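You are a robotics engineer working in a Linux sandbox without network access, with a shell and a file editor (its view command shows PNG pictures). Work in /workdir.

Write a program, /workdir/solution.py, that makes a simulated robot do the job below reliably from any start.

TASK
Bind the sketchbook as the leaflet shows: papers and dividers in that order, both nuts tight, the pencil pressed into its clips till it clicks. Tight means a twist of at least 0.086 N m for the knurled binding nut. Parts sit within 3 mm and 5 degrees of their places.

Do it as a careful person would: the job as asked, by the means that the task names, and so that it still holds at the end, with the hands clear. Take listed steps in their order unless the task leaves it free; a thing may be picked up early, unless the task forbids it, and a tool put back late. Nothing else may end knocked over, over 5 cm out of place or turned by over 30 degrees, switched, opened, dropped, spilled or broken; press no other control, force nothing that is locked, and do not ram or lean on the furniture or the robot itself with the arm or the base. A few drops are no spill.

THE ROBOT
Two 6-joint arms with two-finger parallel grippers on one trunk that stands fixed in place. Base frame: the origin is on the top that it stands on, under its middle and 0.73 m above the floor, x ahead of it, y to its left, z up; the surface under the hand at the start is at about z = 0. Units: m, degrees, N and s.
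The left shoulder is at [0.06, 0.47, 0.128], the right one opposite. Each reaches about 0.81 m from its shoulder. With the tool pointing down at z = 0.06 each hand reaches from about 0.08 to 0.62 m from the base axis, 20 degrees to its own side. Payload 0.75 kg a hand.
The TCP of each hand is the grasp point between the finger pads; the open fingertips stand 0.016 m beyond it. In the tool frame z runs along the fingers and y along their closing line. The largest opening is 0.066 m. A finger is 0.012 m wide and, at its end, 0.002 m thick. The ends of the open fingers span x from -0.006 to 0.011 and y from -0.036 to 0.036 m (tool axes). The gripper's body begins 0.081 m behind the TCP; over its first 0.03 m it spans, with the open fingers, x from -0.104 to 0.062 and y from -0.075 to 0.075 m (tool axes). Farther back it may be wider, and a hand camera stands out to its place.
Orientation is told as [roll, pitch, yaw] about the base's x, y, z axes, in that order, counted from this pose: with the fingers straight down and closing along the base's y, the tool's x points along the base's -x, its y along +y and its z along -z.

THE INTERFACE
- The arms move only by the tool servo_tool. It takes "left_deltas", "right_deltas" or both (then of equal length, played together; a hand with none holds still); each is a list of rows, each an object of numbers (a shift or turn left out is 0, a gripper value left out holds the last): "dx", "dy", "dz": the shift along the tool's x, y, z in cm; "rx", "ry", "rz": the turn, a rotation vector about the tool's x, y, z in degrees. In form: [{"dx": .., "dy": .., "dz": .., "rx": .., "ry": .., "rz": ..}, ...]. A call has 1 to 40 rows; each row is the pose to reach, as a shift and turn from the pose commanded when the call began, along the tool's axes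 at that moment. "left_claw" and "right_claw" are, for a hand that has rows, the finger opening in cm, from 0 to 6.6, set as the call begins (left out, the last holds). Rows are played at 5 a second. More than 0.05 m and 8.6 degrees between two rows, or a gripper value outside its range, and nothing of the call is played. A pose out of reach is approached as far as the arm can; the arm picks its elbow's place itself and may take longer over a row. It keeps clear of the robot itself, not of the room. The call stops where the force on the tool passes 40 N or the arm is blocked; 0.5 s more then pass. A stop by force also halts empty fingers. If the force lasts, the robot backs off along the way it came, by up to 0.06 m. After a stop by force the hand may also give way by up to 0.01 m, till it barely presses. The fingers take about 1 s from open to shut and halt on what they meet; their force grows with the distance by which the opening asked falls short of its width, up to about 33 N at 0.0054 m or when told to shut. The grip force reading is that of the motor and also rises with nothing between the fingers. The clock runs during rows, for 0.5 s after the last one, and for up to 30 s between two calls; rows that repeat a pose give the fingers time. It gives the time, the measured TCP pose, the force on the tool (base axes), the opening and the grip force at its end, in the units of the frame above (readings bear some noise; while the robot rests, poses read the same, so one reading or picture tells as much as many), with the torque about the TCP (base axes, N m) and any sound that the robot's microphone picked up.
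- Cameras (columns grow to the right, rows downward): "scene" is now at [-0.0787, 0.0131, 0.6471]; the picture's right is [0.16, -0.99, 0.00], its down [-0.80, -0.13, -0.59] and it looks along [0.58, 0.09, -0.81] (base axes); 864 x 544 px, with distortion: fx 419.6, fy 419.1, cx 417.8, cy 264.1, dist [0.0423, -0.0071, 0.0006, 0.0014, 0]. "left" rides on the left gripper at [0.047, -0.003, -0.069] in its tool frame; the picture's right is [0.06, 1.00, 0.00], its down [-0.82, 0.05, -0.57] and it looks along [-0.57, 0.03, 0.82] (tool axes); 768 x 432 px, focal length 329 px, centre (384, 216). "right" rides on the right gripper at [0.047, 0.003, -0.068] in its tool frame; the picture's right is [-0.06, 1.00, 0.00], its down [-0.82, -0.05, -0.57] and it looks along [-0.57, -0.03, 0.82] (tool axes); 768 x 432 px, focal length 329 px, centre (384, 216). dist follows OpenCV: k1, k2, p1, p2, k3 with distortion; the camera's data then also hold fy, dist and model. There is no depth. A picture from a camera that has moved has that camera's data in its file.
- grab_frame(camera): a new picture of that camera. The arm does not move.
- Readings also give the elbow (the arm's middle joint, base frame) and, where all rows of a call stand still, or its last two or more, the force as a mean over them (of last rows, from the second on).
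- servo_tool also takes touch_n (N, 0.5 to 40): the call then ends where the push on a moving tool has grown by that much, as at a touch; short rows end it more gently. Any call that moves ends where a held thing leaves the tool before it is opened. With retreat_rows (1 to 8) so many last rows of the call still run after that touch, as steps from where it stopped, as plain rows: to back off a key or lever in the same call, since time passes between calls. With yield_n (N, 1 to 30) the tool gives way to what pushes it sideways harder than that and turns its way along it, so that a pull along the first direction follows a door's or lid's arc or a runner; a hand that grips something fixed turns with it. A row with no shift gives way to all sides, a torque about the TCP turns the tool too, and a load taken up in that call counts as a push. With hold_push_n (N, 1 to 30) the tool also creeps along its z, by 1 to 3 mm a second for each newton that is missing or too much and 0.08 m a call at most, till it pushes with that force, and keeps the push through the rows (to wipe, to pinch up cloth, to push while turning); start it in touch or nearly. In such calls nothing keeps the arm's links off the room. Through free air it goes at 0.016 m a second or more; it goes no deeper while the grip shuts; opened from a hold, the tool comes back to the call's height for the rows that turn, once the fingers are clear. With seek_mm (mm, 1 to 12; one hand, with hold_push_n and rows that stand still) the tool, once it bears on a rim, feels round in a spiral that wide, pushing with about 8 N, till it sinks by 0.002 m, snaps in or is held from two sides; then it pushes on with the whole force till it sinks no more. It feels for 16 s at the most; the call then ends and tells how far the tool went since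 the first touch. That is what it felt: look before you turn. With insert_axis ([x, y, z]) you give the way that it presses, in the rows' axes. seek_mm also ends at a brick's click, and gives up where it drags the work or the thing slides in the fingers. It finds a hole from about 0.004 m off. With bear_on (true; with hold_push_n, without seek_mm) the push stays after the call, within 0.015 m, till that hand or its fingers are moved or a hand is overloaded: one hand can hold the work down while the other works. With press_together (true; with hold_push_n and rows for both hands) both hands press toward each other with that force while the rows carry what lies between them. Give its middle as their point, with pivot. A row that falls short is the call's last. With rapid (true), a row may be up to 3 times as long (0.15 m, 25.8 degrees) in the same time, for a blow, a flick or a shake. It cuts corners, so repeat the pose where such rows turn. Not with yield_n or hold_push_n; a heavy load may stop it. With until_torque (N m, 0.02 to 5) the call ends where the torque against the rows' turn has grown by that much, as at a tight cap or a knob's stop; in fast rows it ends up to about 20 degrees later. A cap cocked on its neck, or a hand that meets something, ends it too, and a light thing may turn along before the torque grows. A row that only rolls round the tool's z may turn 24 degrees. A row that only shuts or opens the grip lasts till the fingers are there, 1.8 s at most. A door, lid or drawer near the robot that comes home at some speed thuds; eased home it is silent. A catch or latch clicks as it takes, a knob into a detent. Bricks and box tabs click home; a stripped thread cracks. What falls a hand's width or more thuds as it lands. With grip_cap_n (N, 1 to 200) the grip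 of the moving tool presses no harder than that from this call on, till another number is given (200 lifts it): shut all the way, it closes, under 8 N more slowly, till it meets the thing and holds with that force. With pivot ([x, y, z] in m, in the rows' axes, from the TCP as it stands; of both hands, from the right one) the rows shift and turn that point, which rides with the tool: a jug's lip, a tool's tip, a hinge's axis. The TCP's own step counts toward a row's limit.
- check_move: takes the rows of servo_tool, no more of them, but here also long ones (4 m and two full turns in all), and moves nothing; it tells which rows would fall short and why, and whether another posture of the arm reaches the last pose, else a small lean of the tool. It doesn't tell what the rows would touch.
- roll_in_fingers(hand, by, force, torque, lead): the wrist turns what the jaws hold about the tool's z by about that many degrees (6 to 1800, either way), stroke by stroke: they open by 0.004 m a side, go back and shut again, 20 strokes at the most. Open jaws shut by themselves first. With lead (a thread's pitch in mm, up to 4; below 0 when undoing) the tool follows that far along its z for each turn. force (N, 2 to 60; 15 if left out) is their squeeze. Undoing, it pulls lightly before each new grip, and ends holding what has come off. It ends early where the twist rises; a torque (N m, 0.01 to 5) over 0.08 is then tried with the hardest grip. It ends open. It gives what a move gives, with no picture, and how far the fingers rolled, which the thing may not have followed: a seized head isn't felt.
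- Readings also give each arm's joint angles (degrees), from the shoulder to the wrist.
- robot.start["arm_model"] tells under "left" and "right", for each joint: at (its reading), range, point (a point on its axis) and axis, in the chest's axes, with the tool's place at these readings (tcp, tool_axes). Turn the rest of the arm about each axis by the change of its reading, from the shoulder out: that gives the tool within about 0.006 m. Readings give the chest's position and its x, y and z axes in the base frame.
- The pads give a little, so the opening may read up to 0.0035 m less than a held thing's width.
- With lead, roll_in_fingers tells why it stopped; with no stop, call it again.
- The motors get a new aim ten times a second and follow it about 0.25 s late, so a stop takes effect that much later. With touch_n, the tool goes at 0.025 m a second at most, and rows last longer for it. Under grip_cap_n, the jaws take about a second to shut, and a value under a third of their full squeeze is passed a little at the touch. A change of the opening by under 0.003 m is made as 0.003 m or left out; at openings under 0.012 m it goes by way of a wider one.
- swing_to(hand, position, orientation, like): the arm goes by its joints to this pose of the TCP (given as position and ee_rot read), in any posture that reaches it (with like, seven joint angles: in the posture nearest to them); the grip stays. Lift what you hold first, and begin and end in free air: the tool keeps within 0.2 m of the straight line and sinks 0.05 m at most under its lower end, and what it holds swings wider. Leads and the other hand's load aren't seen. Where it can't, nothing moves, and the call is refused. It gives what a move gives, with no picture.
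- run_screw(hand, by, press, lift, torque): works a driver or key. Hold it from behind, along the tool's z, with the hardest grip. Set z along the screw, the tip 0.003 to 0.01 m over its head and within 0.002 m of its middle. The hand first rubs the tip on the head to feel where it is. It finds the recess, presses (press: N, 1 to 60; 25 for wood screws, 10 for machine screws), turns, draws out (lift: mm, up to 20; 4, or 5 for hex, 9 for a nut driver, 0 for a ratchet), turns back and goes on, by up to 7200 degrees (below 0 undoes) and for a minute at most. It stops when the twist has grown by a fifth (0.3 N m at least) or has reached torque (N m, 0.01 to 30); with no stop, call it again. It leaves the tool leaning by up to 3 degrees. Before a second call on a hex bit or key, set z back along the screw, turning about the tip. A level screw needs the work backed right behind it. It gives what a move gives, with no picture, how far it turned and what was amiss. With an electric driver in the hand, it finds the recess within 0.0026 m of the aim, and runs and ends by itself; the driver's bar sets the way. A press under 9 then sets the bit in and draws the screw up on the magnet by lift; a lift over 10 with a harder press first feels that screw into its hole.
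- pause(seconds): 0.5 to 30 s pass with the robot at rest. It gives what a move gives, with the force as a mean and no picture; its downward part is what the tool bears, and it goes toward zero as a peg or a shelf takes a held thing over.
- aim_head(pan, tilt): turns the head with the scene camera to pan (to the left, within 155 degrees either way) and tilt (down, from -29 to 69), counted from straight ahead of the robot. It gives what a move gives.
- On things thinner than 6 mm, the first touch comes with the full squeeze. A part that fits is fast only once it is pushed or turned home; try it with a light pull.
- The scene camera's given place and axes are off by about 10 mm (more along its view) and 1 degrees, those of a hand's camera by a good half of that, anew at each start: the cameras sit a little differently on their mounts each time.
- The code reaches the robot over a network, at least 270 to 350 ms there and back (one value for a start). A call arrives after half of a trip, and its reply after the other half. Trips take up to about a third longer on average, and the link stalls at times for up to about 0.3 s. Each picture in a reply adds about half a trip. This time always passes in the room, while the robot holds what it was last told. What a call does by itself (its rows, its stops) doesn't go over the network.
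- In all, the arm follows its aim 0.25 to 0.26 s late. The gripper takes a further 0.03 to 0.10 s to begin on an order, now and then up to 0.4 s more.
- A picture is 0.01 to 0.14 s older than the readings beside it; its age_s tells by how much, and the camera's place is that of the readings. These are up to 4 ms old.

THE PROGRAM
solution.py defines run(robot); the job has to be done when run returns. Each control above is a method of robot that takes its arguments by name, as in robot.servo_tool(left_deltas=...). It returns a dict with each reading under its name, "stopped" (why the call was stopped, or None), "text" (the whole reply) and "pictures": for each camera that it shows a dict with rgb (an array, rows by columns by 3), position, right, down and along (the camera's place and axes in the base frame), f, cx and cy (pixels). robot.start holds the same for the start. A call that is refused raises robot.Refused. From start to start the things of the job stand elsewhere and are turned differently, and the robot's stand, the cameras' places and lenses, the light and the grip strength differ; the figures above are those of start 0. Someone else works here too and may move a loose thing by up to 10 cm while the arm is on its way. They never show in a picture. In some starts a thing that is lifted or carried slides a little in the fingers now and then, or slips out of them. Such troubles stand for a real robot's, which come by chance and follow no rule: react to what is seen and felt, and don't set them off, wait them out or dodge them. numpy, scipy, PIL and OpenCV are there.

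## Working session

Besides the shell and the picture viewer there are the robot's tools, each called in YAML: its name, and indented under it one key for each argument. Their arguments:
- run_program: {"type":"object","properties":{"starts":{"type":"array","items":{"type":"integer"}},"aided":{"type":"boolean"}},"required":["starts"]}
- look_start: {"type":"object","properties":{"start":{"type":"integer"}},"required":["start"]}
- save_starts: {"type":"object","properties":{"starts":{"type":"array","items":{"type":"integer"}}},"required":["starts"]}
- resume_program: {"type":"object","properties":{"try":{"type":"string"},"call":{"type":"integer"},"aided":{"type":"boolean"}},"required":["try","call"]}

Start 0 reads:
time_s: 0.0
left_position: [0.347, 0.0723, 0.2092]
left_ee_rot: [0.6, 0.4, 0.0]
left_force: [-0.5, 1.0, -0.8]
left_torque: [-0.06, -0.02, 0.03]
left_opening: 0.066
left_grasp_force: 0.1
left_joint angles: [54.2, 28.8, 0.0, 52.2, 0.0, 99.8, 54.1]
left_elbow: [0.1751, 0.31, 0.3621]
right_position: [0.3082, -0.1757, 0.239]
right_ee_rot: [-0.6, 0.3, 0.0]
right_force: [-0.7, -0.4, -0.3]
right_torque: [0.01, -0.02, -0.02]
right_opening: 0.066
right_grasp_force: 0.1
right_joint angles: [49.9, 5.5, 0.0, 81.1, -0.1, 94.1, 49.9]
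right_elbow: [0.117, -0.4031, 0.4209]
chest position: [-0.0001, -0.0, 0.1282]
chest axes: [[1.0, 0.0, 0.0], [0.0, 1.0, 0.0], [0.0, 0.0, 1.0]]
head pan, tilt: [9.2, 53.7]
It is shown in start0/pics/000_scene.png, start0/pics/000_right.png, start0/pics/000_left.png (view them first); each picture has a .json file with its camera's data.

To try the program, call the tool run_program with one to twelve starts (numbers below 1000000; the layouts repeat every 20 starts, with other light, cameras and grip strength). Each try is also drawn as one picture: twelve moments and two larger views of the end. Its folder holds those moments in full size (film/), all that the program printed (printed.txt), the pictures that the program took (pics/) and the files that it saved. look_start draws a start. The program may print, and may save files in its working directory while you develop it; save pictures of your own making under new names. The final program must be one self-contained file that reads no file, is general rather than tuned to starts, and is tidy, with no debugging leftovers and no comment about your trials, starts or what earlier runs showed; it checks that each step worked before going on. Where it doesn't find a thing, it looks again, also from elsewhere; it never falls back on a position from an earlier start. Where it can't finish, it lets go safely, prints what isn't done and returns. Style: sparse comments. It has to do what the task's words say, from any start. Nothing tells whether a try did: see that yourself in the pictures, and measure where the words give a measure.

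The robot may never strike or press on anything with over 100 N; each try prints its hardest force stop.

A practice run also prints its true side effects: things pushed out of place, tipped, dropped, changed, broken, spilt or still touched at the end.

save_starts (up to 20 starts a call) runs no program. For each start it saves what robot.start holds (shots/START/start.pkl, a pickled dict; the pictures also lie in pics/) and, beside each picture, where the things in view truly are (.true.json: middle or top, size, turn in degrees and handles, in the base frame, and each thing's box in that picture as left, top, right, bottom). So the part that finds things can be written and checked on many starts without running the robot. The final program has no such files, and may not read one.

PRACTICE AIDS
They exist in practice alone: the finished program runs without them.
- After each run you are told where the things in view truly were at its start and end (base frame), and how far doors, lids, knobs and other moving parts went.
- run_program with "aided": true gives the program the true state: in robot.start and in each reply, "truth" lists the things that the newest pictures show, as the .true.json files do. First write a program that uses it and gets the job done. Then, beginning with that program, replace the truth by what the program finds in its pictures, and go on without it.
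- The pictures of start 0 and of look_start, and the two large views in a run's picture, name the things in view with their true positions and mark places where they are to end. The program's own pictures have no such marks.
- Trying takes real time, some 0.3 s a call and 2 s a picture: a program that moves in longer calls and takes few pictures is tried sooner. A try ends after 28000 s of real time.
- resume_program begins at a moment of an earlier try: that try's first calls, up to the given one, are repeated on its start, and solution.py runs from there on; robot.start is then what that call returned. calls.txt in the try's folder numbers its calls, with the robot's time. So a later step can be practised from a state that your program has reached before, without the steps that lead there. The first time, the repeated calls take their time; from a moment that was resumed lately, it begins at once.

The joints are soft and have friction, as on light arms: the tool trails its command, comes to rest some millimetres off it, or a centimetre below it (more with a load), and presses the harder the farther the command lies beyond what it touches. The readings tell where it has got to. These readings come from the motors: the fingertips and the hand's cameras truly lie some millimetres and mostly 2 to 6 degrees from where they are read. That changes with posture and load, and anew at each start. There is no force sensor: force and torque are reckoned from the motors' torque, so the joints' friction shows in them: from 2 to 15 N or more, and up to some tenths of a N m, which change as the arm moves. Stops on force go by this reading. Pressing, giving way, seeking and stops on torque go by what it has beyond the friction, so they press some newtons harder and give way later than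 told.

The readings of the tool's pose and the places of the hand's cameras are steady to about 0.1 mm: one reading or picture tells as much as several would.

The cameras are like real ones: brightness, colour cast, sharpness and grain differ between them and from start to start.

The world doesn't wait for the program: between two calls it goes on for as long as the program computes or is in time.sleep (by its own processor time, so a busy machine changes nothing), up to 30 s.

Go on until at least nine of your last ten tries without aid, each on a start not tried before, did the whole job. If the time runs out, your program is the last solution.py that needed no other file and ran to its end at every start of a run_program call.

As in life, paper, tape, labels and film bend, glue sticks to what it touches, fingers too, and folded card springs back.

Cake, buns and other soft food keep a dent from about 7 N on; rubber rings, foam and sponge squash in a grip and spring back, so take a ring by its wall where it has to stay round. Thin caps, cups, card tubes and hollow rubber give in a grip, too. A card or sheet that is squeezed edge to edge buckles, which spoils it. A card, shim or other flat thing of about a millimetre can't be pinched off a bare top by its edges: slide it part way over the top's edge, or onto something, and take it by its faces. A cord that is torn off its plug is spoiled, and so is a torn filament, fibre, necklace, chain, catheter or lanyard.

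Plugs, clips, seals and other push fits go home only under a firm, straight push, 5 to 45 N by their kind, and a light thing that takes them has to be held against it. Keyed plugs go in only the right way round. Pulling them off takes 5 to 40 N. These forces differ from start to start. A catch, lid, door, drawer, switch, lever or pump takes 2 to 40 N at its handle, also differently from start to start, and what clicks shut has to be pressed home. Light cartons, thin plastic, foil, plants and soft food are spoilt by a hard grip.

```bash
cd /workdir; ls -laR . | head -50; nproc; free -g; python3 -c "import cv2, numpy, scipy; print(cv2.__version__, numpy.__version__, scipy.__version__)"; cat start0/pics/*.json
```

```text
.:
total 16
drwxr-xr-x  4 agent agent 4096 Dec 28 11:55 .
drwxr-xr-x 22 root  root  4096 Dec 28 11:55 ..
drwxr-xr-x  2 agent agent 4096 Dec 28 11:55 pics
drwxr-xr-x  3 agent agent 4096 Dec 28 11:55 start0

./pics:
total 8
drwxr-xr-x 2 agent agent 4096 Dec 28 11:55 .
drwxr-xr-x 4 agent agent 4096 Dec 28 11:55 ..

./start0:
total 12
drwxr-xr-x 3 agent agent 4096 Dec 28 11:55 .
drwxr-xr-x 4 agent agent 4096 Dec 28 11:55 ..
drwxr-xr-x 2 agent agent 4096 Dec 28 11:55 pics

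./start0/pics:
total 1404
drwxr-xr-x 2 agent agent   4096 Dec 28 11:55 .
drwxr-xr-x 3 agent agent   4096 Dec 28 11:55 ..
-rw-r--r-- 1 agent agent    198 Jan  1  1970 000_left.json
-rw-r--r-- 1 agent agent 441681 Jan  1  1970 000_left.png
-rw-r--r-- 1 agent agent    201 Jan  1  1970 000_right.json
-rw-r--r-- 1 agent agent 460661 Jan  1  1970 000_right.png
-rw-r--r-- 1 agent agent    277 Jan  1  1970 000_scene.json
-rw-r--r-- 1 agent agent 511358 Jan  1  1970 000_scene.png
2
               total        used        free      shared  buff/cache   available
Mem:               3           0           3           0           0           3
Swap:              0           0           0
4.12.0 2.3.5 1.16.1
{"position": [0.3015, 0.0689, 0.2784], "right": [-0.0594, 0.9982, 0.0114], "down": [0.8212, 0.0424, 0.5692], "along": [0.5677, 0.0431, -0.8222], "f": 329.1, "cx": 384.0, "cy": 216.0, "age_s": 0.076}{"position": [0.2617, -0.1719, 0.3085], "right": [0.0598, 0.9982, -0.0103], "down": [0.8203, -0.0433, 0.5702], "along": [0.5688, -0.0425, -0.8214], "f": 329.1, "cx": 384.0, "cy": 216.0, "age_s": 0.084}{"position": [-0.0787, 0.0131, 0.6471], "right": [0.1594, -0.9872, 0.0], "down": [-0.7955, -0.1285, -0.5922], "along": [0.5846, 0.0944, -0.8058], "f": 419.6, "cx": 417.8, "cy": 264.1, "fy": 419.1, "dist": [0.0423, -0.0071, 0.0006, 0.0014, 0], "model": "radial", "age_s": 0.075}
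```

View /workdir/start0/pics/000_scene.png

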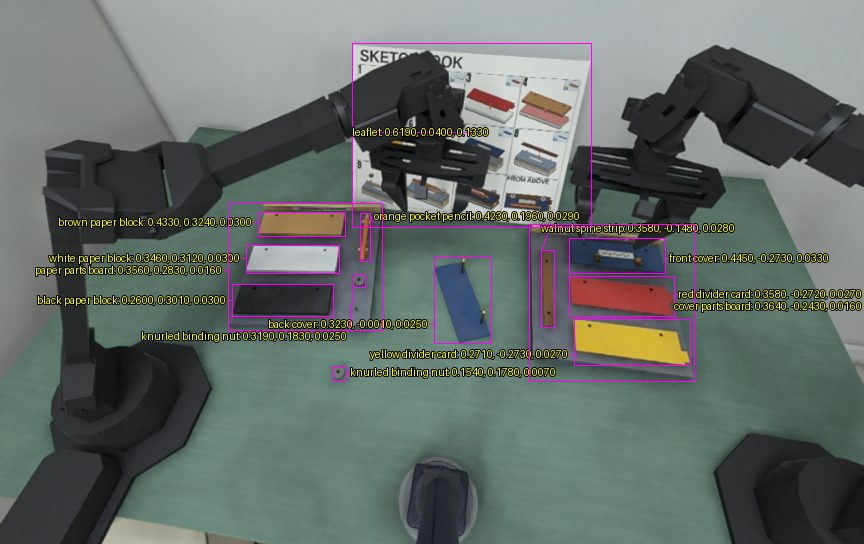

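View /workdir/start0/pics/000_right.png

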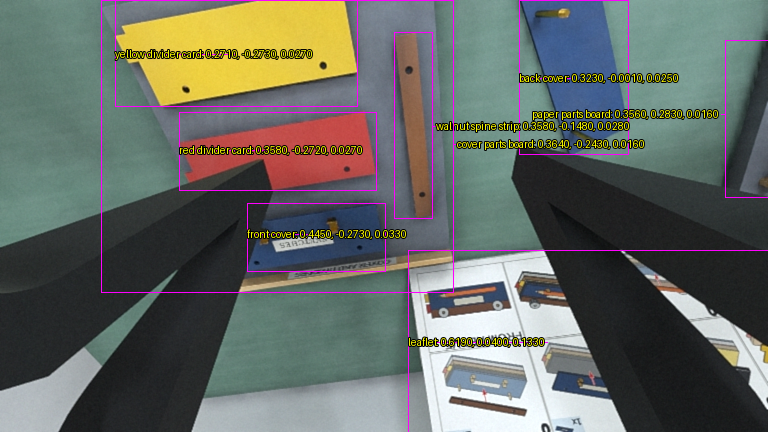

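View /workdir/start0/pics/000_left.png

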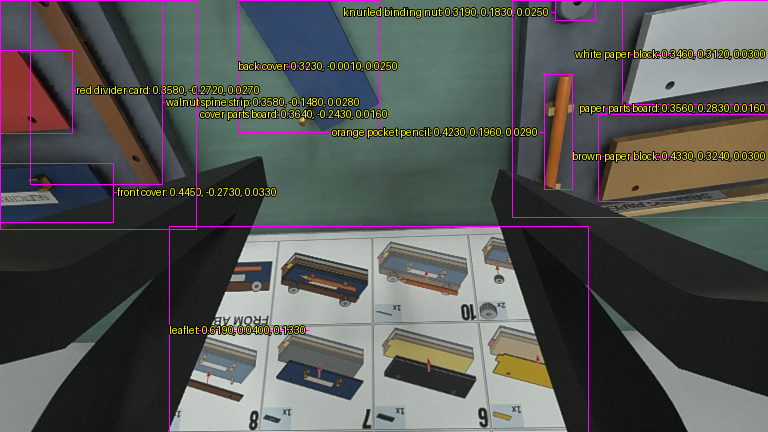

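save_starts:
  starts: [0,1,2,3,4,5,6,7,8,9,10,11,12,13,14,15,16,17,18,19]

```text
shots/0: start.pkl, pics/000_scene.true.json, pics/000_right.true.json, pics/000_left.true.json
shots/1: start.pkl, pics/000_scene.true.json, pics/000_right.true.json, pics/000_left.true.json
shots/2: start.pkl, pics/000_scene.true.json, pics/000_right.true.json, pics/000_left.true.json
shots/3: start.pkl, pics/000_scene.true.json, pics/000_right.true.json, pics/000_left.true.json
shots/4: start.pkl, pics/000_scene.true.json, pics/000_right.true.json, pics/000_left.true.json
shots/5: start.pkl, pics/000_scene.true.json, pics/000_right.true.json, pics/000_left.true.json
shots/6: start.pkl, pics/000_scene.true.json, pics/000_right.true.json, pics/000_left.true.json
shots/7: start.pkl, pics/000_scene.true.json, pics/000_right.true.json, pics/000_left.true.json
shots/8: start.pkl, pics/000_scene.true.json, pics/000_right.true.json, pics/000_left.true.json
shots/9: start.pkl, pics/000_scene.true.json, pics/000_right.true.json, pics/000_left.true.json
shots/10: start.pkl, pics/000_scene.true.json, pics/000_right.true.json, pics/000_left.true.json
shots/11: start.pkl, pics/000_scene.true.json, pics/000_right.true.json, pics/000_left.true.json
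shots/12: start.pkl, pics/000_scene.true.json, pics/000_right.true.json, pics/000_left.true.json
shots/13: start.pkl, pics/000_scene.true.json, pics/000_right.true.json, pics/000_left.true.json
shots/14: start.pkl, pics/000_scene.true.json, pics/000_right.true.json, pics/000_left.true.json
shots/15: start.pkl, pics/000_scene.true.json, pics/000_right.true.json, pics/000_left.true.json
shots/16: start.pkl, pics/000_scene.true.json, pics/000_right.true.json, pics/000_left.true.json
shots/17: start.pkl, pics/000_scene.true.json, pics/000_right.true.json, pics/000_left.true.json
shots/18: start.pkl, pics/000_scene.true.json, pics/000_right.true.json, pics/000_left.true.json
shots/19: start.pkl, pics/000_scene.true.json, pics/000_right.true.json, pics/000_left.true.json
```

```bash
cd /workdir; ls shots/0 shots/0/pics; cat shots/0/pics/000_scene.true.json; echo; python3 -c "
import pickle
d=pickle.load(open('shots/0/start.pkl','rb'))
for k,v in d.items():
    if k=='pictures':
        for c,p in v.items(): print(c,{a:(b.shape if a=='rgb' else b) for a,b in p.items()})
    else: print(k,':',v)
"
```

```text
shots/0:
pics
start.pkl

shots/0/pics:
000_left.json
000_left.png
000_left.true.json
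000_right.json
000_right.png
000_right.true.json
000_scene.json
000_scene.png
000_scene.true.json
{"time_s": 0.0, "things": [{"name": "back cover", "centre": [0.323, -0.001, 0.025], "size": [0.16, 0.056, 0.05], "yaw": -157.0, "tilt": 0, "foot_top_z": [0.0, 0.05], "box": [434, 257, 491, 343]}, {"name": "white paper block", "centre": [0.346, 0.312, 0.03], "size": [0.16, 0.056, 0.008], "yaw": -82.0, "tilt": 0, "foot_top_z": [0.026, 0.034], "box": [246, 245, 339, 273]}, {"name": "red divider card", "centre": [0.358, -0.272, 0.027], "size": [0.168, 0.056, 0.002], "yaw": -89.0, "tilt": 0, "foot_top_z": [0.026, 0.028], "box": [569, 276, 674, 316]}, {"name": "brown paper block", "centre": [0.433, 0.324, 0.03], "size": [0.16, 0.056, 0.008], "yaw": -82.0, "tilt": 0, "foot_top_z": [0.026, 0.034], "box": [258, 212, 345, 236]}, {"name": "yellow divider card", "centre": [0.271, -0.273, 0.027], "size": [0.168, 0.056, 0.002], "yaw": -89.0, "tilt": 0, "foot_top_z": [0.026, 0.028], "box": [574, 319, 690, 365]}, {"name": "black paper block", "centre": [0.26, 0.301, 0.03], "size": [0.16, 0.056, 0.008], "yaw": -82.0, "tilt": 0, "foot_top_z": [0.026, 0.034], "box": [232, 284, 333, 316]}, {"name": "front cover", "centre": [0.445, -0.273, 0.033], "size": [0.16, 0.056, 0.013], "yaw": -89.0, "tilt": 0, "foot_top_z": [0.026, 0.039], "box": [569, 238, 665, 273]}, {"name": "walnut spine strip", "centre": [0.358, -0.148, 0.028], "size": [0.16, 0.016, 0.004], "yaw": 1.0, "tilt": 0, "foot_top_z": [0.026, 0.03], "box": [541, 250, 554, 327]}, {"name": "knurled binding nut", "centre": [0.154, 0.178, 0.007], "size": [0.021, 0.021, 0.013], "yaw": -162.0, "tilt": 0, "foot_top_z": [0.0, 0.013], "box": [332, 366, 346, 380]}, {"name": "knurled binding nut", "centre": [0.319, 0.183, 0.025], "size": [0.021, 0.021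, 0.013], "yaw": -82.0, "tilt": 0, "foot_top_z": [0.018, 0.031], "box": [353, 275, 365, 287]}, {"name": "orange pocket pencil", "centre": [0.423, 0.196, 0.029], "size": [0.12, 0.008, 0.008], "yaw": 8.0, "tilt": 0, "foot_top_z": [0.025, 0.033], "box": [360, 213, 370, 261]}, {"name": "cover parts board", "centre": [0.364, -0.243, 0.016], "size": [0.24, 0.27, 0.032], "yaw": -89.0, "tilt": 0, "foot_top_z": [0.0, 0.032], "box": [529, 224, 694, 381]}, {"name": "leaflet", "centre": [0.619, 0.04, 0.133], "size": [0.42, 0.193, 0.265], "yaw": -90.0, "tilt": 0, "foot_top_z": [0.0, 0.265], "box": [352, 43, 591, 227]}, {"name": "paper parts board", "centre": [0.356, 0.283, 0.016], "size": [0.24, 0.27, 0.032], "yaw": -82.0, "tilt": 0, "foot_top_z": [0.0, 0.032], "box": [228, 203, 382, 330]}]}
stopped : None
text : time_s: 0.0
left_position: [0.347, 0.0723, 0.2092]
left_ee_rot: [0.6, 0.4, 0.0]
left_force: [-0.5, 1.0, -0.8]
left_torque: [-0.06, -0.02, 0.03]
left_opening: 0.066
left_grasp_force: 0.1
left_joint angles: [54.2, 28.8, 0.0, 52.2, 0.0, 99.8, 54.1]
left_elbow: [0.1751, 0.31, 0.3621]
right_position: [0.3082, -0.1757, 0.239]
right_ee_rot: [-0.6, 0.3, 0.0]
right_force: [-0.7, -0.4, -0.3]
right_torque: [0.01, -0.02, -0.02]
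right_opening: 0.066
right_grasp_force: 0.1
right_joint angles: [49.9, 5.5, 0.0, 81.1, -0.1, 94.1, 49.9]
right_elbow: [0.117, -0.4031, 0.4209]
chest position: [-0.0001, -0.0, 0.1282]
chest axes: [[1.0, 0.0, 0.0], [0.0, 1.0, 0.0], [0.0, 0.0, 1.0]]
head pan, tilt: [9.2, 53.7]
time_s : 0.0
left_position : [0.347, 0.0723, 0.2092]
left_ee_rot : [0.6, 0.4, 0.0]
left_force : [-0.5, 1.0, -0.8]
left_torque : [-0.06, -0.02, 0.03]
left_opening : 0.066
left_grasp_force : 0.1
left_joint angles : [54.2, 28.8, 0.0, 52.2, 0.0, 99.8, 54.1]
left_elbow : [0.1751, 0.31, 0.3621]
right_position : [0.3082, -0.1757, 0.239]
right_ee_rot : [-0.6, 0.3, 0.0]
right_force : [-0.7, -0.4, -0.3]
right_torque : [0.01, -0.02, -0.02]
right_opening : 0.066
right_grasp_force : 0.1
right_joint angles : [49.9, 5.5, 0.0, 81.1, -0.1, 94.1, 49.9]
right_elbow : [0.117, -0.4031, 0.4209]
chest position : [-0.0001, -0.0, 0.1282]
chest axes : [[1.0, 0.0, 0.0], [0.0, 1.0, 0.0], [0.0, 0.0, 1.0]]
head pan, tilt : [9.2, 53.7]
scene {'position': array([-0.0787,  0.0131,  0.6471]), 'right': array([ 0.1594, -0.9872,  0.    ]), 'down': array([-0.7955, -0.1285, -0.5922]), 'along': array([ 0.5846,  0.0944, -0.8058]), 'f': 419.6, 'cx': 417.8, 'cy': 264.1, 'fy': 419.1, 'dist': array([ 0.0423, -0.0071,  0.0006,  0.0014,  0.    ]), 'model': 'radial', 'age_s': 0.075, 'rgb': (544, 864, 3)}
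right {'position': array([ 0.2617, -0.1719,  0.3085]), 'right': array([ 0.0598,  0.9982, -0.0103]), 'down': array([ 0.8203, -0.0433,  0.5702]), 'along': array([ 0.5688, -0.0425, -0.8214]), 'f': 329.1, 'cx': 384.0, 'cy': 216.0, 'age_s': 0.084, 'rgb': (432, 768, 3)}
left {'position': array([0.3015, 0.0689, 0.2784]), 'right': array([-0.0594,  0.9982,  0.0114]), 'down': array([0.8212, 0.0424, 0.5692]), 'along': array([ 0.5677,  0.0431, -0.8222]), 'f': 329.1, 'cx': 384.0, 'cy': 216.0, 'age_s': 0.076, 'rgb': (432, 768, 3)}
arm_model : {'left': {'at': [54.18, 28.83, 0.0, 52.19, 0.02, 99.77, 54.13], 'range': [[-175.0, 175.0], [-104.0, 70.0], [0.0, 0.0], [2.0, 178.0], [-175.0, 175.0], [-105.0, 126.0], [-175.0, 175.0]], 'point': [[0.06, 0.47, -0.048], [0.06, 0.47, 0.0], [0.06, 0.47, 0.0], [0.1752, 0.3104, 0.2342], [0.2908, 0.1502, 0.2654], [0.3486, 0.0701, 0.281], [0.3477, 0.0713, 0.1763]], 'axis': [[0.0, 0.0, -1.0], [0.8109, 0.5852, 0.0], [0.0, 0.0, 0.0], [0.8109, 0.5852, 0.0], [-0.5781, 0.8009, -0.1561], [0.8109, 0.5852, -0.0003], [0.0083, -0.0109, 0.9999]], 'slides': [False, False, False, False, False, False, False], 'tcp': [0.347, 0.0723, 0.0813], 'tool_axes': [[-1.0, 0.0002, 0.0075], [0.0002, 0.9999, 0.0109], [-0.0075, 0.0109, -0.9999]]}, 'right': {'at': [49.93, 5.48, 0.0, 81.11, -0.08, 94.11, 49.87], 'range': [[-175.0, 175.0], [-104.0, 70.0], [0.0, 0.0], [2.0, 178.0], [-175.0, 175.0], [-105.0, 126.0], [-175.0, 175.0]], 'point': [[0.06, -0.47, -0.048], [0.06, -0.47, 0.0], [0.06, -0.47, 0.0], [0.1166, -0.4027, 0.293], [0.2451, -0.2499, 0.3048], [0.3094, -0.1735, 0.3108], [0.3087, -0.1746, 0.206]], 'axis': [[0.0, 0.0, 1.0], [-0.7652, 0.6438, 0.0], [0.0, 0.0, 0.0], [-0.7652, 0.6438, 0.0], [0.6426, 0.7639, 0.0594], [-0.7652, 0.6438, -0.0014], [-0.0068, -0.0103, -0.9999]], 'slides':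 [False, False, False, False, False, False, False], 'tcp': [0.3081, -0.1756, 0.1111], 'tool_axes': [[-1.0, -0.0001, 0.006], [-0.0001, 0.9999, -0.0103], [-0.006, -0.0103, -0.9999]]}}
```

```bash
cd /workdir; mkdir -p v; python3 -c "
import cv2, numpy as np
for g in range(5):
    ims=[cv2.imread(f'shots/{i}/pics/000_scene.png') for i in range(4*g,4*g+4)]
    cv2.imwrite(f'v/m{g}.png',np.vstack([np.hstack(ims[:2]),np.hstack(ims[2:])]))
"
```

```text
(no output)
```

View /workdir/v/m0.png

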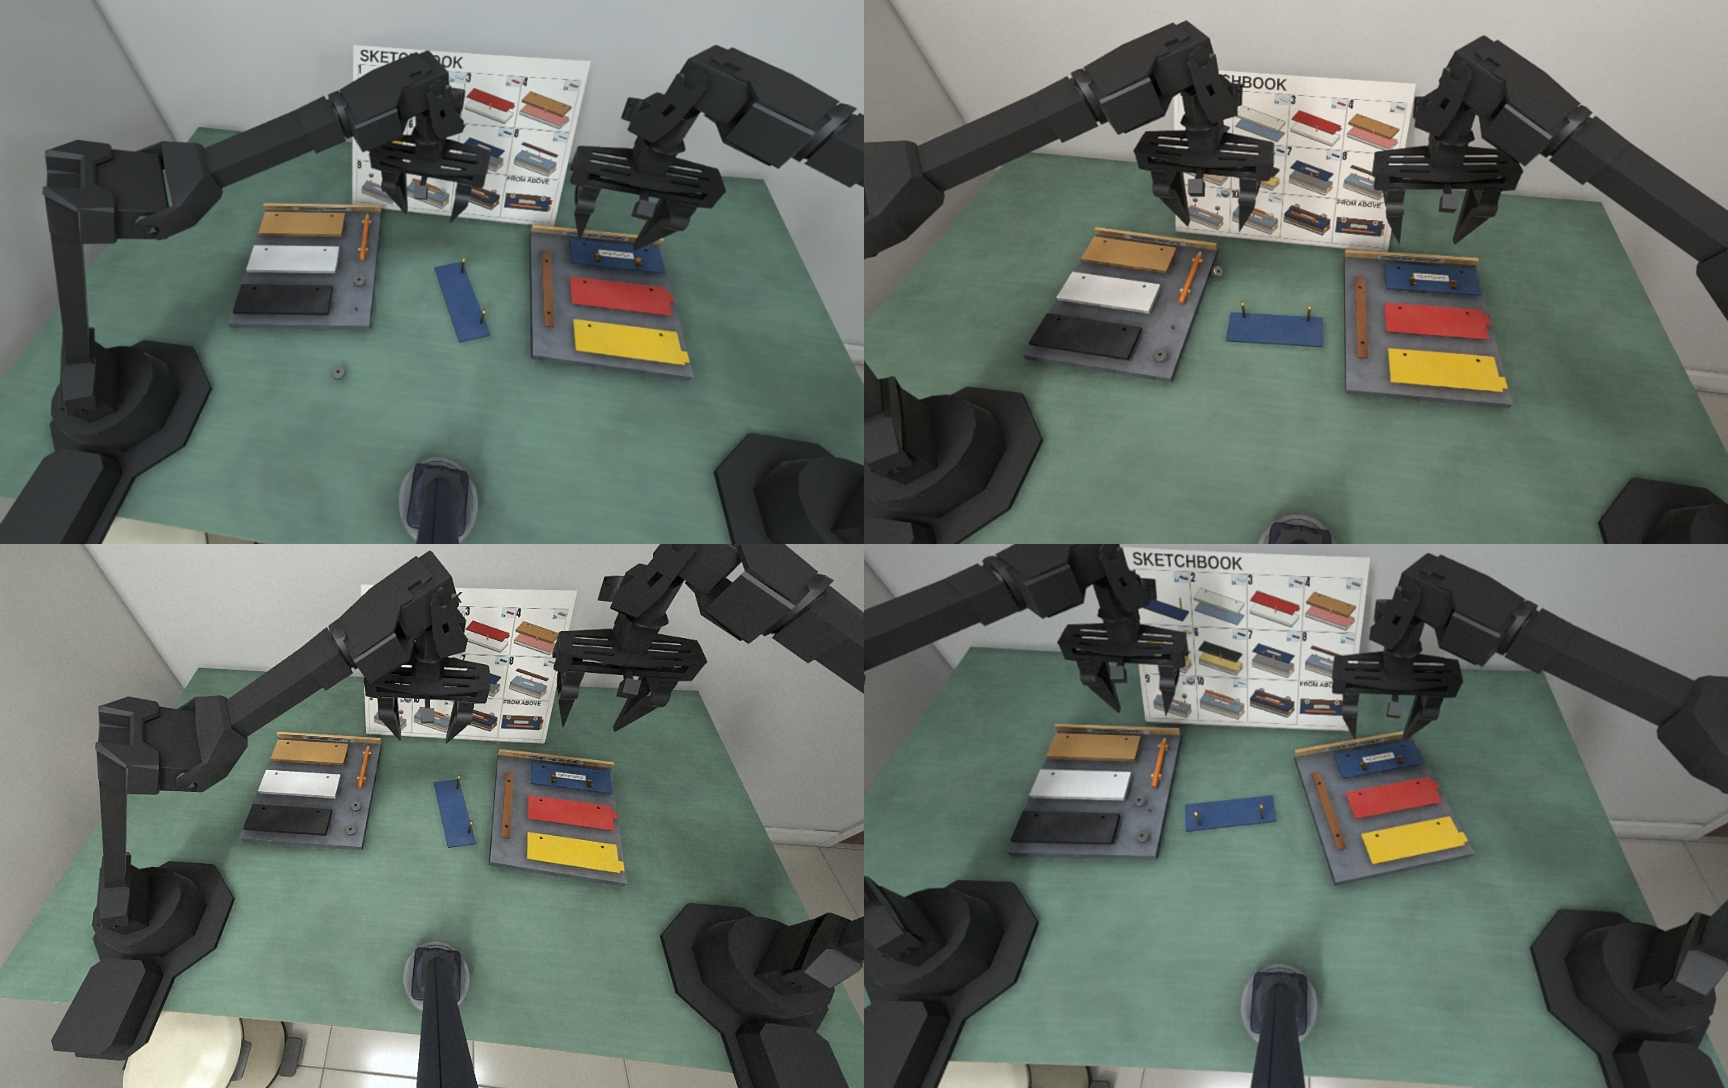

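View /workdir/v/m1.png

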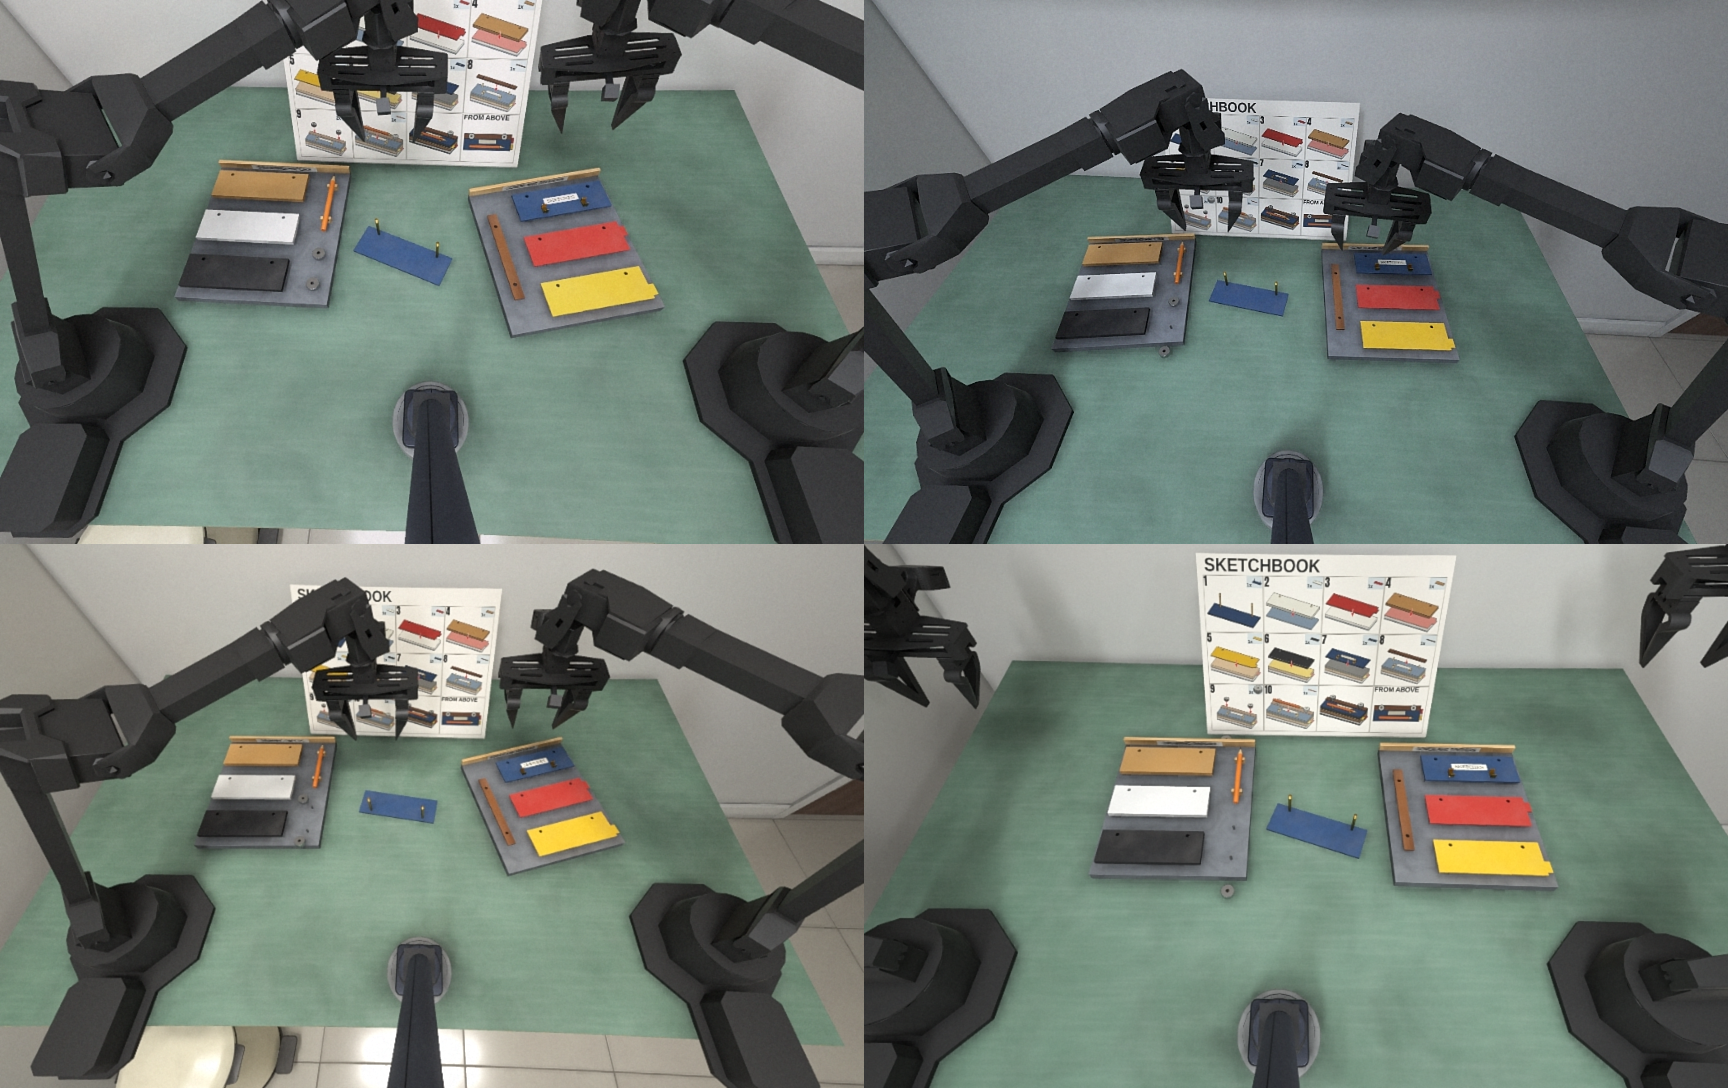

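```bash
cd /workdir; python3 -c "
import json
for i in range(20):
    T={}
    for c in ['scene','left','right']:
        for t in json.load(open(f'shots/{i}/pics/000_{c}.true.json'))['things']:
            T[(t['name'],tuple(t['centre']))]=t
    print('---',i)
    print('; '.join(f\"{t['name'].replace(' divider card','D').replace(' paper block','P').replace('knurled binding ','').replace(' parts board','B').replace(' spine strip','S').replace(' pocket pencil','Pen')} {t['centre'][0]:.3f},{t['centre'][1]:.3f},{t['centre'][2]:.3f},{t['yaw']:.0f}\" for k,t in sorted(T.items(),key=lambda a:a[0][0].split()[-1])))
"
```

```text
--- 0
whiteP 0.346,0.312,0.030,-82; brownP 0.433,0.324,0.030,-82; blackP 0.260,0.301,0.030,-82; coverB 0.364,-0.243,0.016,-89; paperB 0.356,0.283,0.016,-82; redD 0.358,-0.272,0.027,-89; yellowD 0.271,-0.273,0.027,-89; back cover 0.323,-0.001,0.025,-157; front cover 0.445,-0.273,0.033,-89; leaflet 0.619,0.040,0.133,-90; nut 0.154,0.178,0.007,-162; nut 0.319,0.183,0.025,-82; orangePen 0.423,0.196,0.029,8; walnutS 0.358,-0.148,0.028,1
--- 1
whiteP 0.342,0.359,0.030,-92; brownP 0.429,0.355,0.030,-92; blackP 0.255,0.362,0.030,-92; coverB 0.366,-0.163,0.016,-87; paperB 0.347,0.329,0.016,-92; redD 0.361,-0.192,0.027,-87; yellowD 0.274,-0.196,0.027,-87; back cover 0.324,0.071,0.025,-86; front cover 0.448,-0.189,0.033,-87; leaflet 0.619,0.090,0.133,-90; nut 0.238,0.238,0.025,-92; nut 0.426,0.196,0.009,52; orangePen 0.398,0.232,0.029,-2; walnutS 0.356,-0.068,0.028,3
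--- 2
whiteP 0.344,0.305,0.030,-90; brownP 0.431,0.305,0.030,-90; blackP 0.257,0.305,0.030,-90; coverB 0.328,-0.220,0.016,-95; paperB 0.350,0.275,0.016,-90; redD 0.320,-0.248,0.027,-95; yellowD 0.233,-0.240,0.027,-95; back cover 0.319,-0.018,0.025,-166; front cover 0.407,-0.256,0.033,-95; leaflet 0.618,-0.011,0.133,-90; nut 0.245,0.180,0.025,-90; nut 0.300,0.180,0.025,-90; orangePen 0.405,0.180,0.029,0; walnutS 0.332,-0.124,0.028,-5
--- 3
whiteP 0.339,0.365,0.030,-89; brownP 0.426,0.367,0.030,-89; blackP 0.252,0.363,0.030,-89; coverB 0.344,-0.161,0.016,-74; paperB 0.346,0.335,0.016,-89; redD 0.346,-0.190,0.027,-74; yellowD 0.262,-0.214,0.027,-74; back cover 0.312,0.102,0.025,101; front cover 0.430,-0.168,0.033,-74; leaflet 0.619,0.090,0.133,-90; nut 0.243,0.238,0.025,-89; nut 0.312,0.259,0.025,79; orangePen 0.403,0.241,0.029,1; walnutS 0.314,-0.070,0.028,16
--- 4
whiteP 0.303,0.309,0.030,-92; brownP 0.390,0.306,0.030,-92; blackP 0.216,0.312,0.030,-92; coverB 0.285,-0.209,0.016,-77; paperB 0.308,0.279,0.016,-92; redD 0.286,-0.238,0.027,-77; yellowD 0.201,-0.257,0.027,-77; back cover 0.271,0.051,0.025,-113; front cover 0.371,-0.221,0.033,-77; leaflet 0.567,0.050,0.133,-91; nut 0.200,0.188,0.025,-92; nut 0.255,0.186,0.025,-92; orangePen 0.360,0.182,0.029,-2; walnutS 0.260,-0.117,0.028,13
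--- 5
whiteP 0.345,0.371,0.030,-84; brownP 0.431,0.380,0.030,-84; blackP 0.258,0.361,0.030,-84; coverB 0.355,-0.184,0.016,-88; paperB 0.354,0.341,0.016,-84; redD 0.350,-0.213,0.027,-88; yellowD 0.263,-0.215,0.027,-88; back cover 0.348,0.095,0.025,-100; front cover 0.437,-0.211,0.033,-88; leaflet 0.619,0.090,0.133,-90; nut 0.214,0.240,0.007,-95; nut 0.314,0.242,0.025,-84; orangePen 0.418,0.253,0.029,6; walnutS 0.348,-0.089,0.028,2
--- 6
whiteP 0.348,0.352,0.030,-89; brownP 0.435,0.353,0.030,-89; blackP 0.261,0.350,0.030,-89; coverB 0.333,-0.240,0.016,-73; paperB 0.354,0.322,0.016,-89; redD 0.336,-0.270,0.027,-73; yellowD 0.252,-0.295,0.027,-73; back cover 0.322,0.049,0.025,81; front cover 0.419,-0.246,0.033,-73; leaflet 0.617,0.060,0.133,-91; nut 0.224,0.234,0.025,60; nut 0.321,0.245,0.025,93; orangePen 0.411,0.227,0.029,1; walnutS 0.301,-0.151,0.028,17
--- 7
whiteP 0.344,0.205,0.030,-90; brownP 0.431,0.205,0.030,-90; blackP 0.257,0.205,0.030,-90; coverB 0.346,-0.293,0.016,-90; paperB 0.350,0.175,0.016,-90; redD 0.339,-0.322,0.027,-90; yellowD 0.252,-0.321,0.027,-90; back cover 0.311,-0.056,0.025,-109; front cover 0.426,-0.324,0.033,-90; nut 0.194,0.082,0.007,-29; nut 0.501,0.111,0.007,154; orangePen 0.405,0.080,0.029,0; walnutS 0.341,-0.198,0.028,0
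--- 8
whiteP 0.332,0.205,0.030,-89; brownP 0.419,0.206,0.030,-89; blackP 0.245,0.204,0.030,-89; paperB 0.338,0.175,0.016,-89; coverB 0.322,-0.306,0.016,-68; redD 0.327,-0.335,0.027,-68; yellowD 0.247,-0.368,0.027,-68; back cover 0.369,-0.055,0.025,-5; front cover 0.408,-0.303,0.033,-68; leaflet 0.617,-0.021,0.133,-90; nut 0.234,0.079,0.025,-89; nut 0.293,0.023,0.007,-77; orangePen 0.394,0.081,0.029,1; walnutS 0.282,-0.220,0.028,22
--- 9
whiteP 0.312,0.334,0.030,-89; brownP 0.399,0.336,0.030,-89; blackP 0.225,0.332,0.030,-89; coverB 0.275,-0.210,0.016,-84; paperB 0.319,0.304,0.016,-89; redD 0.272,-0.239,0.027,-84; yellowD 0.185,-0.248,0.027,-84; back cover 0.282,0.041,0.025,-79; front cover 0.359,-0.231,0.033,-84; leaflet 0.569,0.040,0.133,-90; nut 0.134,0.185,0.007,-110; nut 0.257,0.185,0.025,-158; orangePen 0.376,0.210,0.029,1; walnutS 0.261,-0.116,0.028,6
--- 10
whiteP 0.301,0.351,0.030,-93; brownP 0.388,0.346,0.030,-93; blackP 0.214,0.356,0.030,-93; coverB 0.270,-0.183,0.016,-63; paperB 0.305,0.320,0.016,-93; redD 0.277,-0.212,0.027,-63; yellowD 0.200,-0.251,0.027,-63; back cover 0.283,0.085,0.025,-55; front cover 0.355,-0.173,0.033,-63; leaflet 0.568,0.092,0.133,-90; nut 0.102,0.231,0.007,-128; nut 0.248,0.196,0.010,87; orangePen 0.355,0.222,0.029,-3; walnutS 0.222,-0.101,0.028,27
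--- 11
whiteP 0.310,0.322,0.030,-88; brownP 0.397,0.325,0.030,-88; blackP 0.223,0.320,0.030,-88; coverB 0.255,-0.236,0.016,-104; paperB 0.317,0.292,0.016,-88; redD 0.243,-0.262,0.027,-104; yellowD 0.158,-0.242,0.027,-104; back cover 0.326,-0.009,0.025,23; front cover 0.327,-0.284,0.033,-104; leaflet 0.569,0.040,0.133,-90; nut 0.106,0.176,0.007,179; nut 0.257,0.182,0.025,-116; orangePen 0.375,0.199,0.029,2; walnutS 0.273,-0.142,0.028,-14
--- 12
whiteP 0.351,0.280,0.030,-87; brownP 0.438,0.285,0.030,-87; blackP 0.265,0.276,0.030,-87; coverB 0.315,-0.292,0.016,-72; paperB 0.359,0.251,0.016,-87; redD 0.318,-0.321,0.027,-72; yellowD 0.235,-0.347,0.027,-72; back cover 0.342,-0.022,0.025,148; front cover 0.401,-0.296,0.033,-72; leaflet 0.619,-0.010,0.133,-90; nut 0.183,0.137,0.007,34; nut 0.314,0.153,0.025,-87; orangePen 0.419,0.159,0.029,3; walnutS 0.281,-0.203,0.028,18
--- 13
whiteP 0.305,0.310,0.030,-95; brownP 0.391,0.302,0.030,-95; blackP 0.218,0.317,0.030,-95; coverB 0.301,-0.196,0.016,-99; paperB 0.308,0.280,0.016,-95; redD 0.290,-0.224,0.027,-99; yellowD 0.204,-0.210,0.027,-99; back cover 0.290,0.049,0.025,-97; front cover 0.376,-0.239,0.033,-99; leaflet 0.569,0.040,0.133,-90; nut 0.168,0.205,0.025,107; nut 0.250,0.189,0.025,-95; orangePen 0.355,0.180,0.029,-5; walnutS 0.311,-0.102,0.028,-9
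--- 14
whiteP 0.351,0.387,0.030,-90; brownP 0.438,0.387,0.030,-90; blackP 0.264,0.387,0.030,-90; coverB 0.321,-0.171,0.016,-85; paperB 0.357,0.357,0.016,-90; redD 0.317,-0.200,0.027,-85; yellowD 0.230,-0.207,0.027,-85; back cover 0.325,0.061,0.025,177; front cover 0.404,-0.194,0.033,-85; leaflet 0.615,0.069,0.133,-90; nut 0.192,0.228,0.007,-164; orangePen 0.412,0.262,0.029,0; walnutS 0.308,-0.076,0.028,5
--- 15
whiteP 0.332,0.297,0.030,-95; brownP 0.419,0.290,0.030,-95; blackP 0.245,0.304,0.030,-95; coverB 0.335,-0.213,0.016,-93; paperB 0.336,0.267,0.016,-95; redD 0.327,-0.242,0.027,-93; yellowD 0.240,-0.237,0.027,-93; back cover 0.311,0.020,0.025,-65; front cover 0.414,-0.247,0.033,-93; leaflet 0.605,0.059,0.133,-87; nut 0.223,0.181,0.025,-95; nut 0.402,0.106,0.007,-139; orangePen 0.383,0.168,0.029,-5; walnutS 0.335,-0.118,0.028,-3
--- 16
whiteP 0.310,0.292,0.030,-68; brownP 0.391,0.325,0.030,-68; blackP 0.230,0.259,0.030,-68; coverB 0.342,-0.239,0.016,-83; paperB 0.327,0.266,0.016,-68; redD 0.340,-0.268,0.027,-83; yellowD 0.253,-0.279,0.027,-83; back cover 0.317,-0.005,0.025,-49; front cover 0.426,-0.259,0.033,-83; leaflet 0.619,-0.010,0.133,-90; nut 0.224,0.132,0.007,80; nut 0.317,0.160,0.025,-68; orangePen 0.414,0.200,0.029,22; walnutS 0.326,-0.145,0.028,7
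--- 17
whiteP 0.351,0.359,0.030,-93; brownP 0.437,0.353,0.030,-93; blackP 0.264,0.364,0.030,-93; coverB 0.304,-0.176,0.016,-87; paperB 0.355,0.328,0.016,-93; redD 0.299,-0.205,0.027,-87; yellowD 0.212,-0.210,0.027,-87; back cover 0.337,0.077,0.025,-14; front cover 0.386,-0.201,0.033,-87; leaflet 0.619,0.090,0.133,-90; nut 0.154,0.232,0.007,129; nut 0.299,0.236,0.025,-93; orangePen 0.404,0.230,0.029,-3; walnutS 0.294,-0.081,0.028,3
--- 18
whiteP 0.311,0.353,0.030,-93; brownP 0.398,0.349,0.030,-93; blackP 0.225,0.358,0.030,-93; coverB 0.270,-0.235,0.016,-86; paperB 0.316,0.323,0.016,-93; redD 0.266,-0.265,0.027,-86; yellowD 0.179,-0.270,0.027,-86; back cover 0.286,0.023,0.025,136; front cover 0.353,-0.260,0.033,-86; leaflet 0.569,0.040,0.133,-90; nut 0.146,0.186,0.007,160; nut 0.469,0.366,0.007,-67; orangePen 0.366,0.225,0.029,-3; walnutS 0.259,-0.141,0.028,4
--- 19
whiteP 0.303,0.284,0.030,-87; brownP 0.390,0.289,0.030,-87; blackP 0.216,0.279,0.030,-87; paperB 0.311,0.254,0.016,-87; coverB 0.288,-0.259,0.016,-86; redD 0.284,-0.288,0.027,-86; yellowD 0.197,-0.294,0.027,-86; back cover 0.259,-0.005,0.025,-45; front cover 0.371,-0.283,0.033,-86; leaflet 0.569,-0.010,0.133,-90; nut 0.105,0.128,0.007,-121; nut 0.440,0.133,0.009,-151; orangePen 0.371,0.163,0.029,3; walnutS 0.276,-0.164,0.028,4
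```

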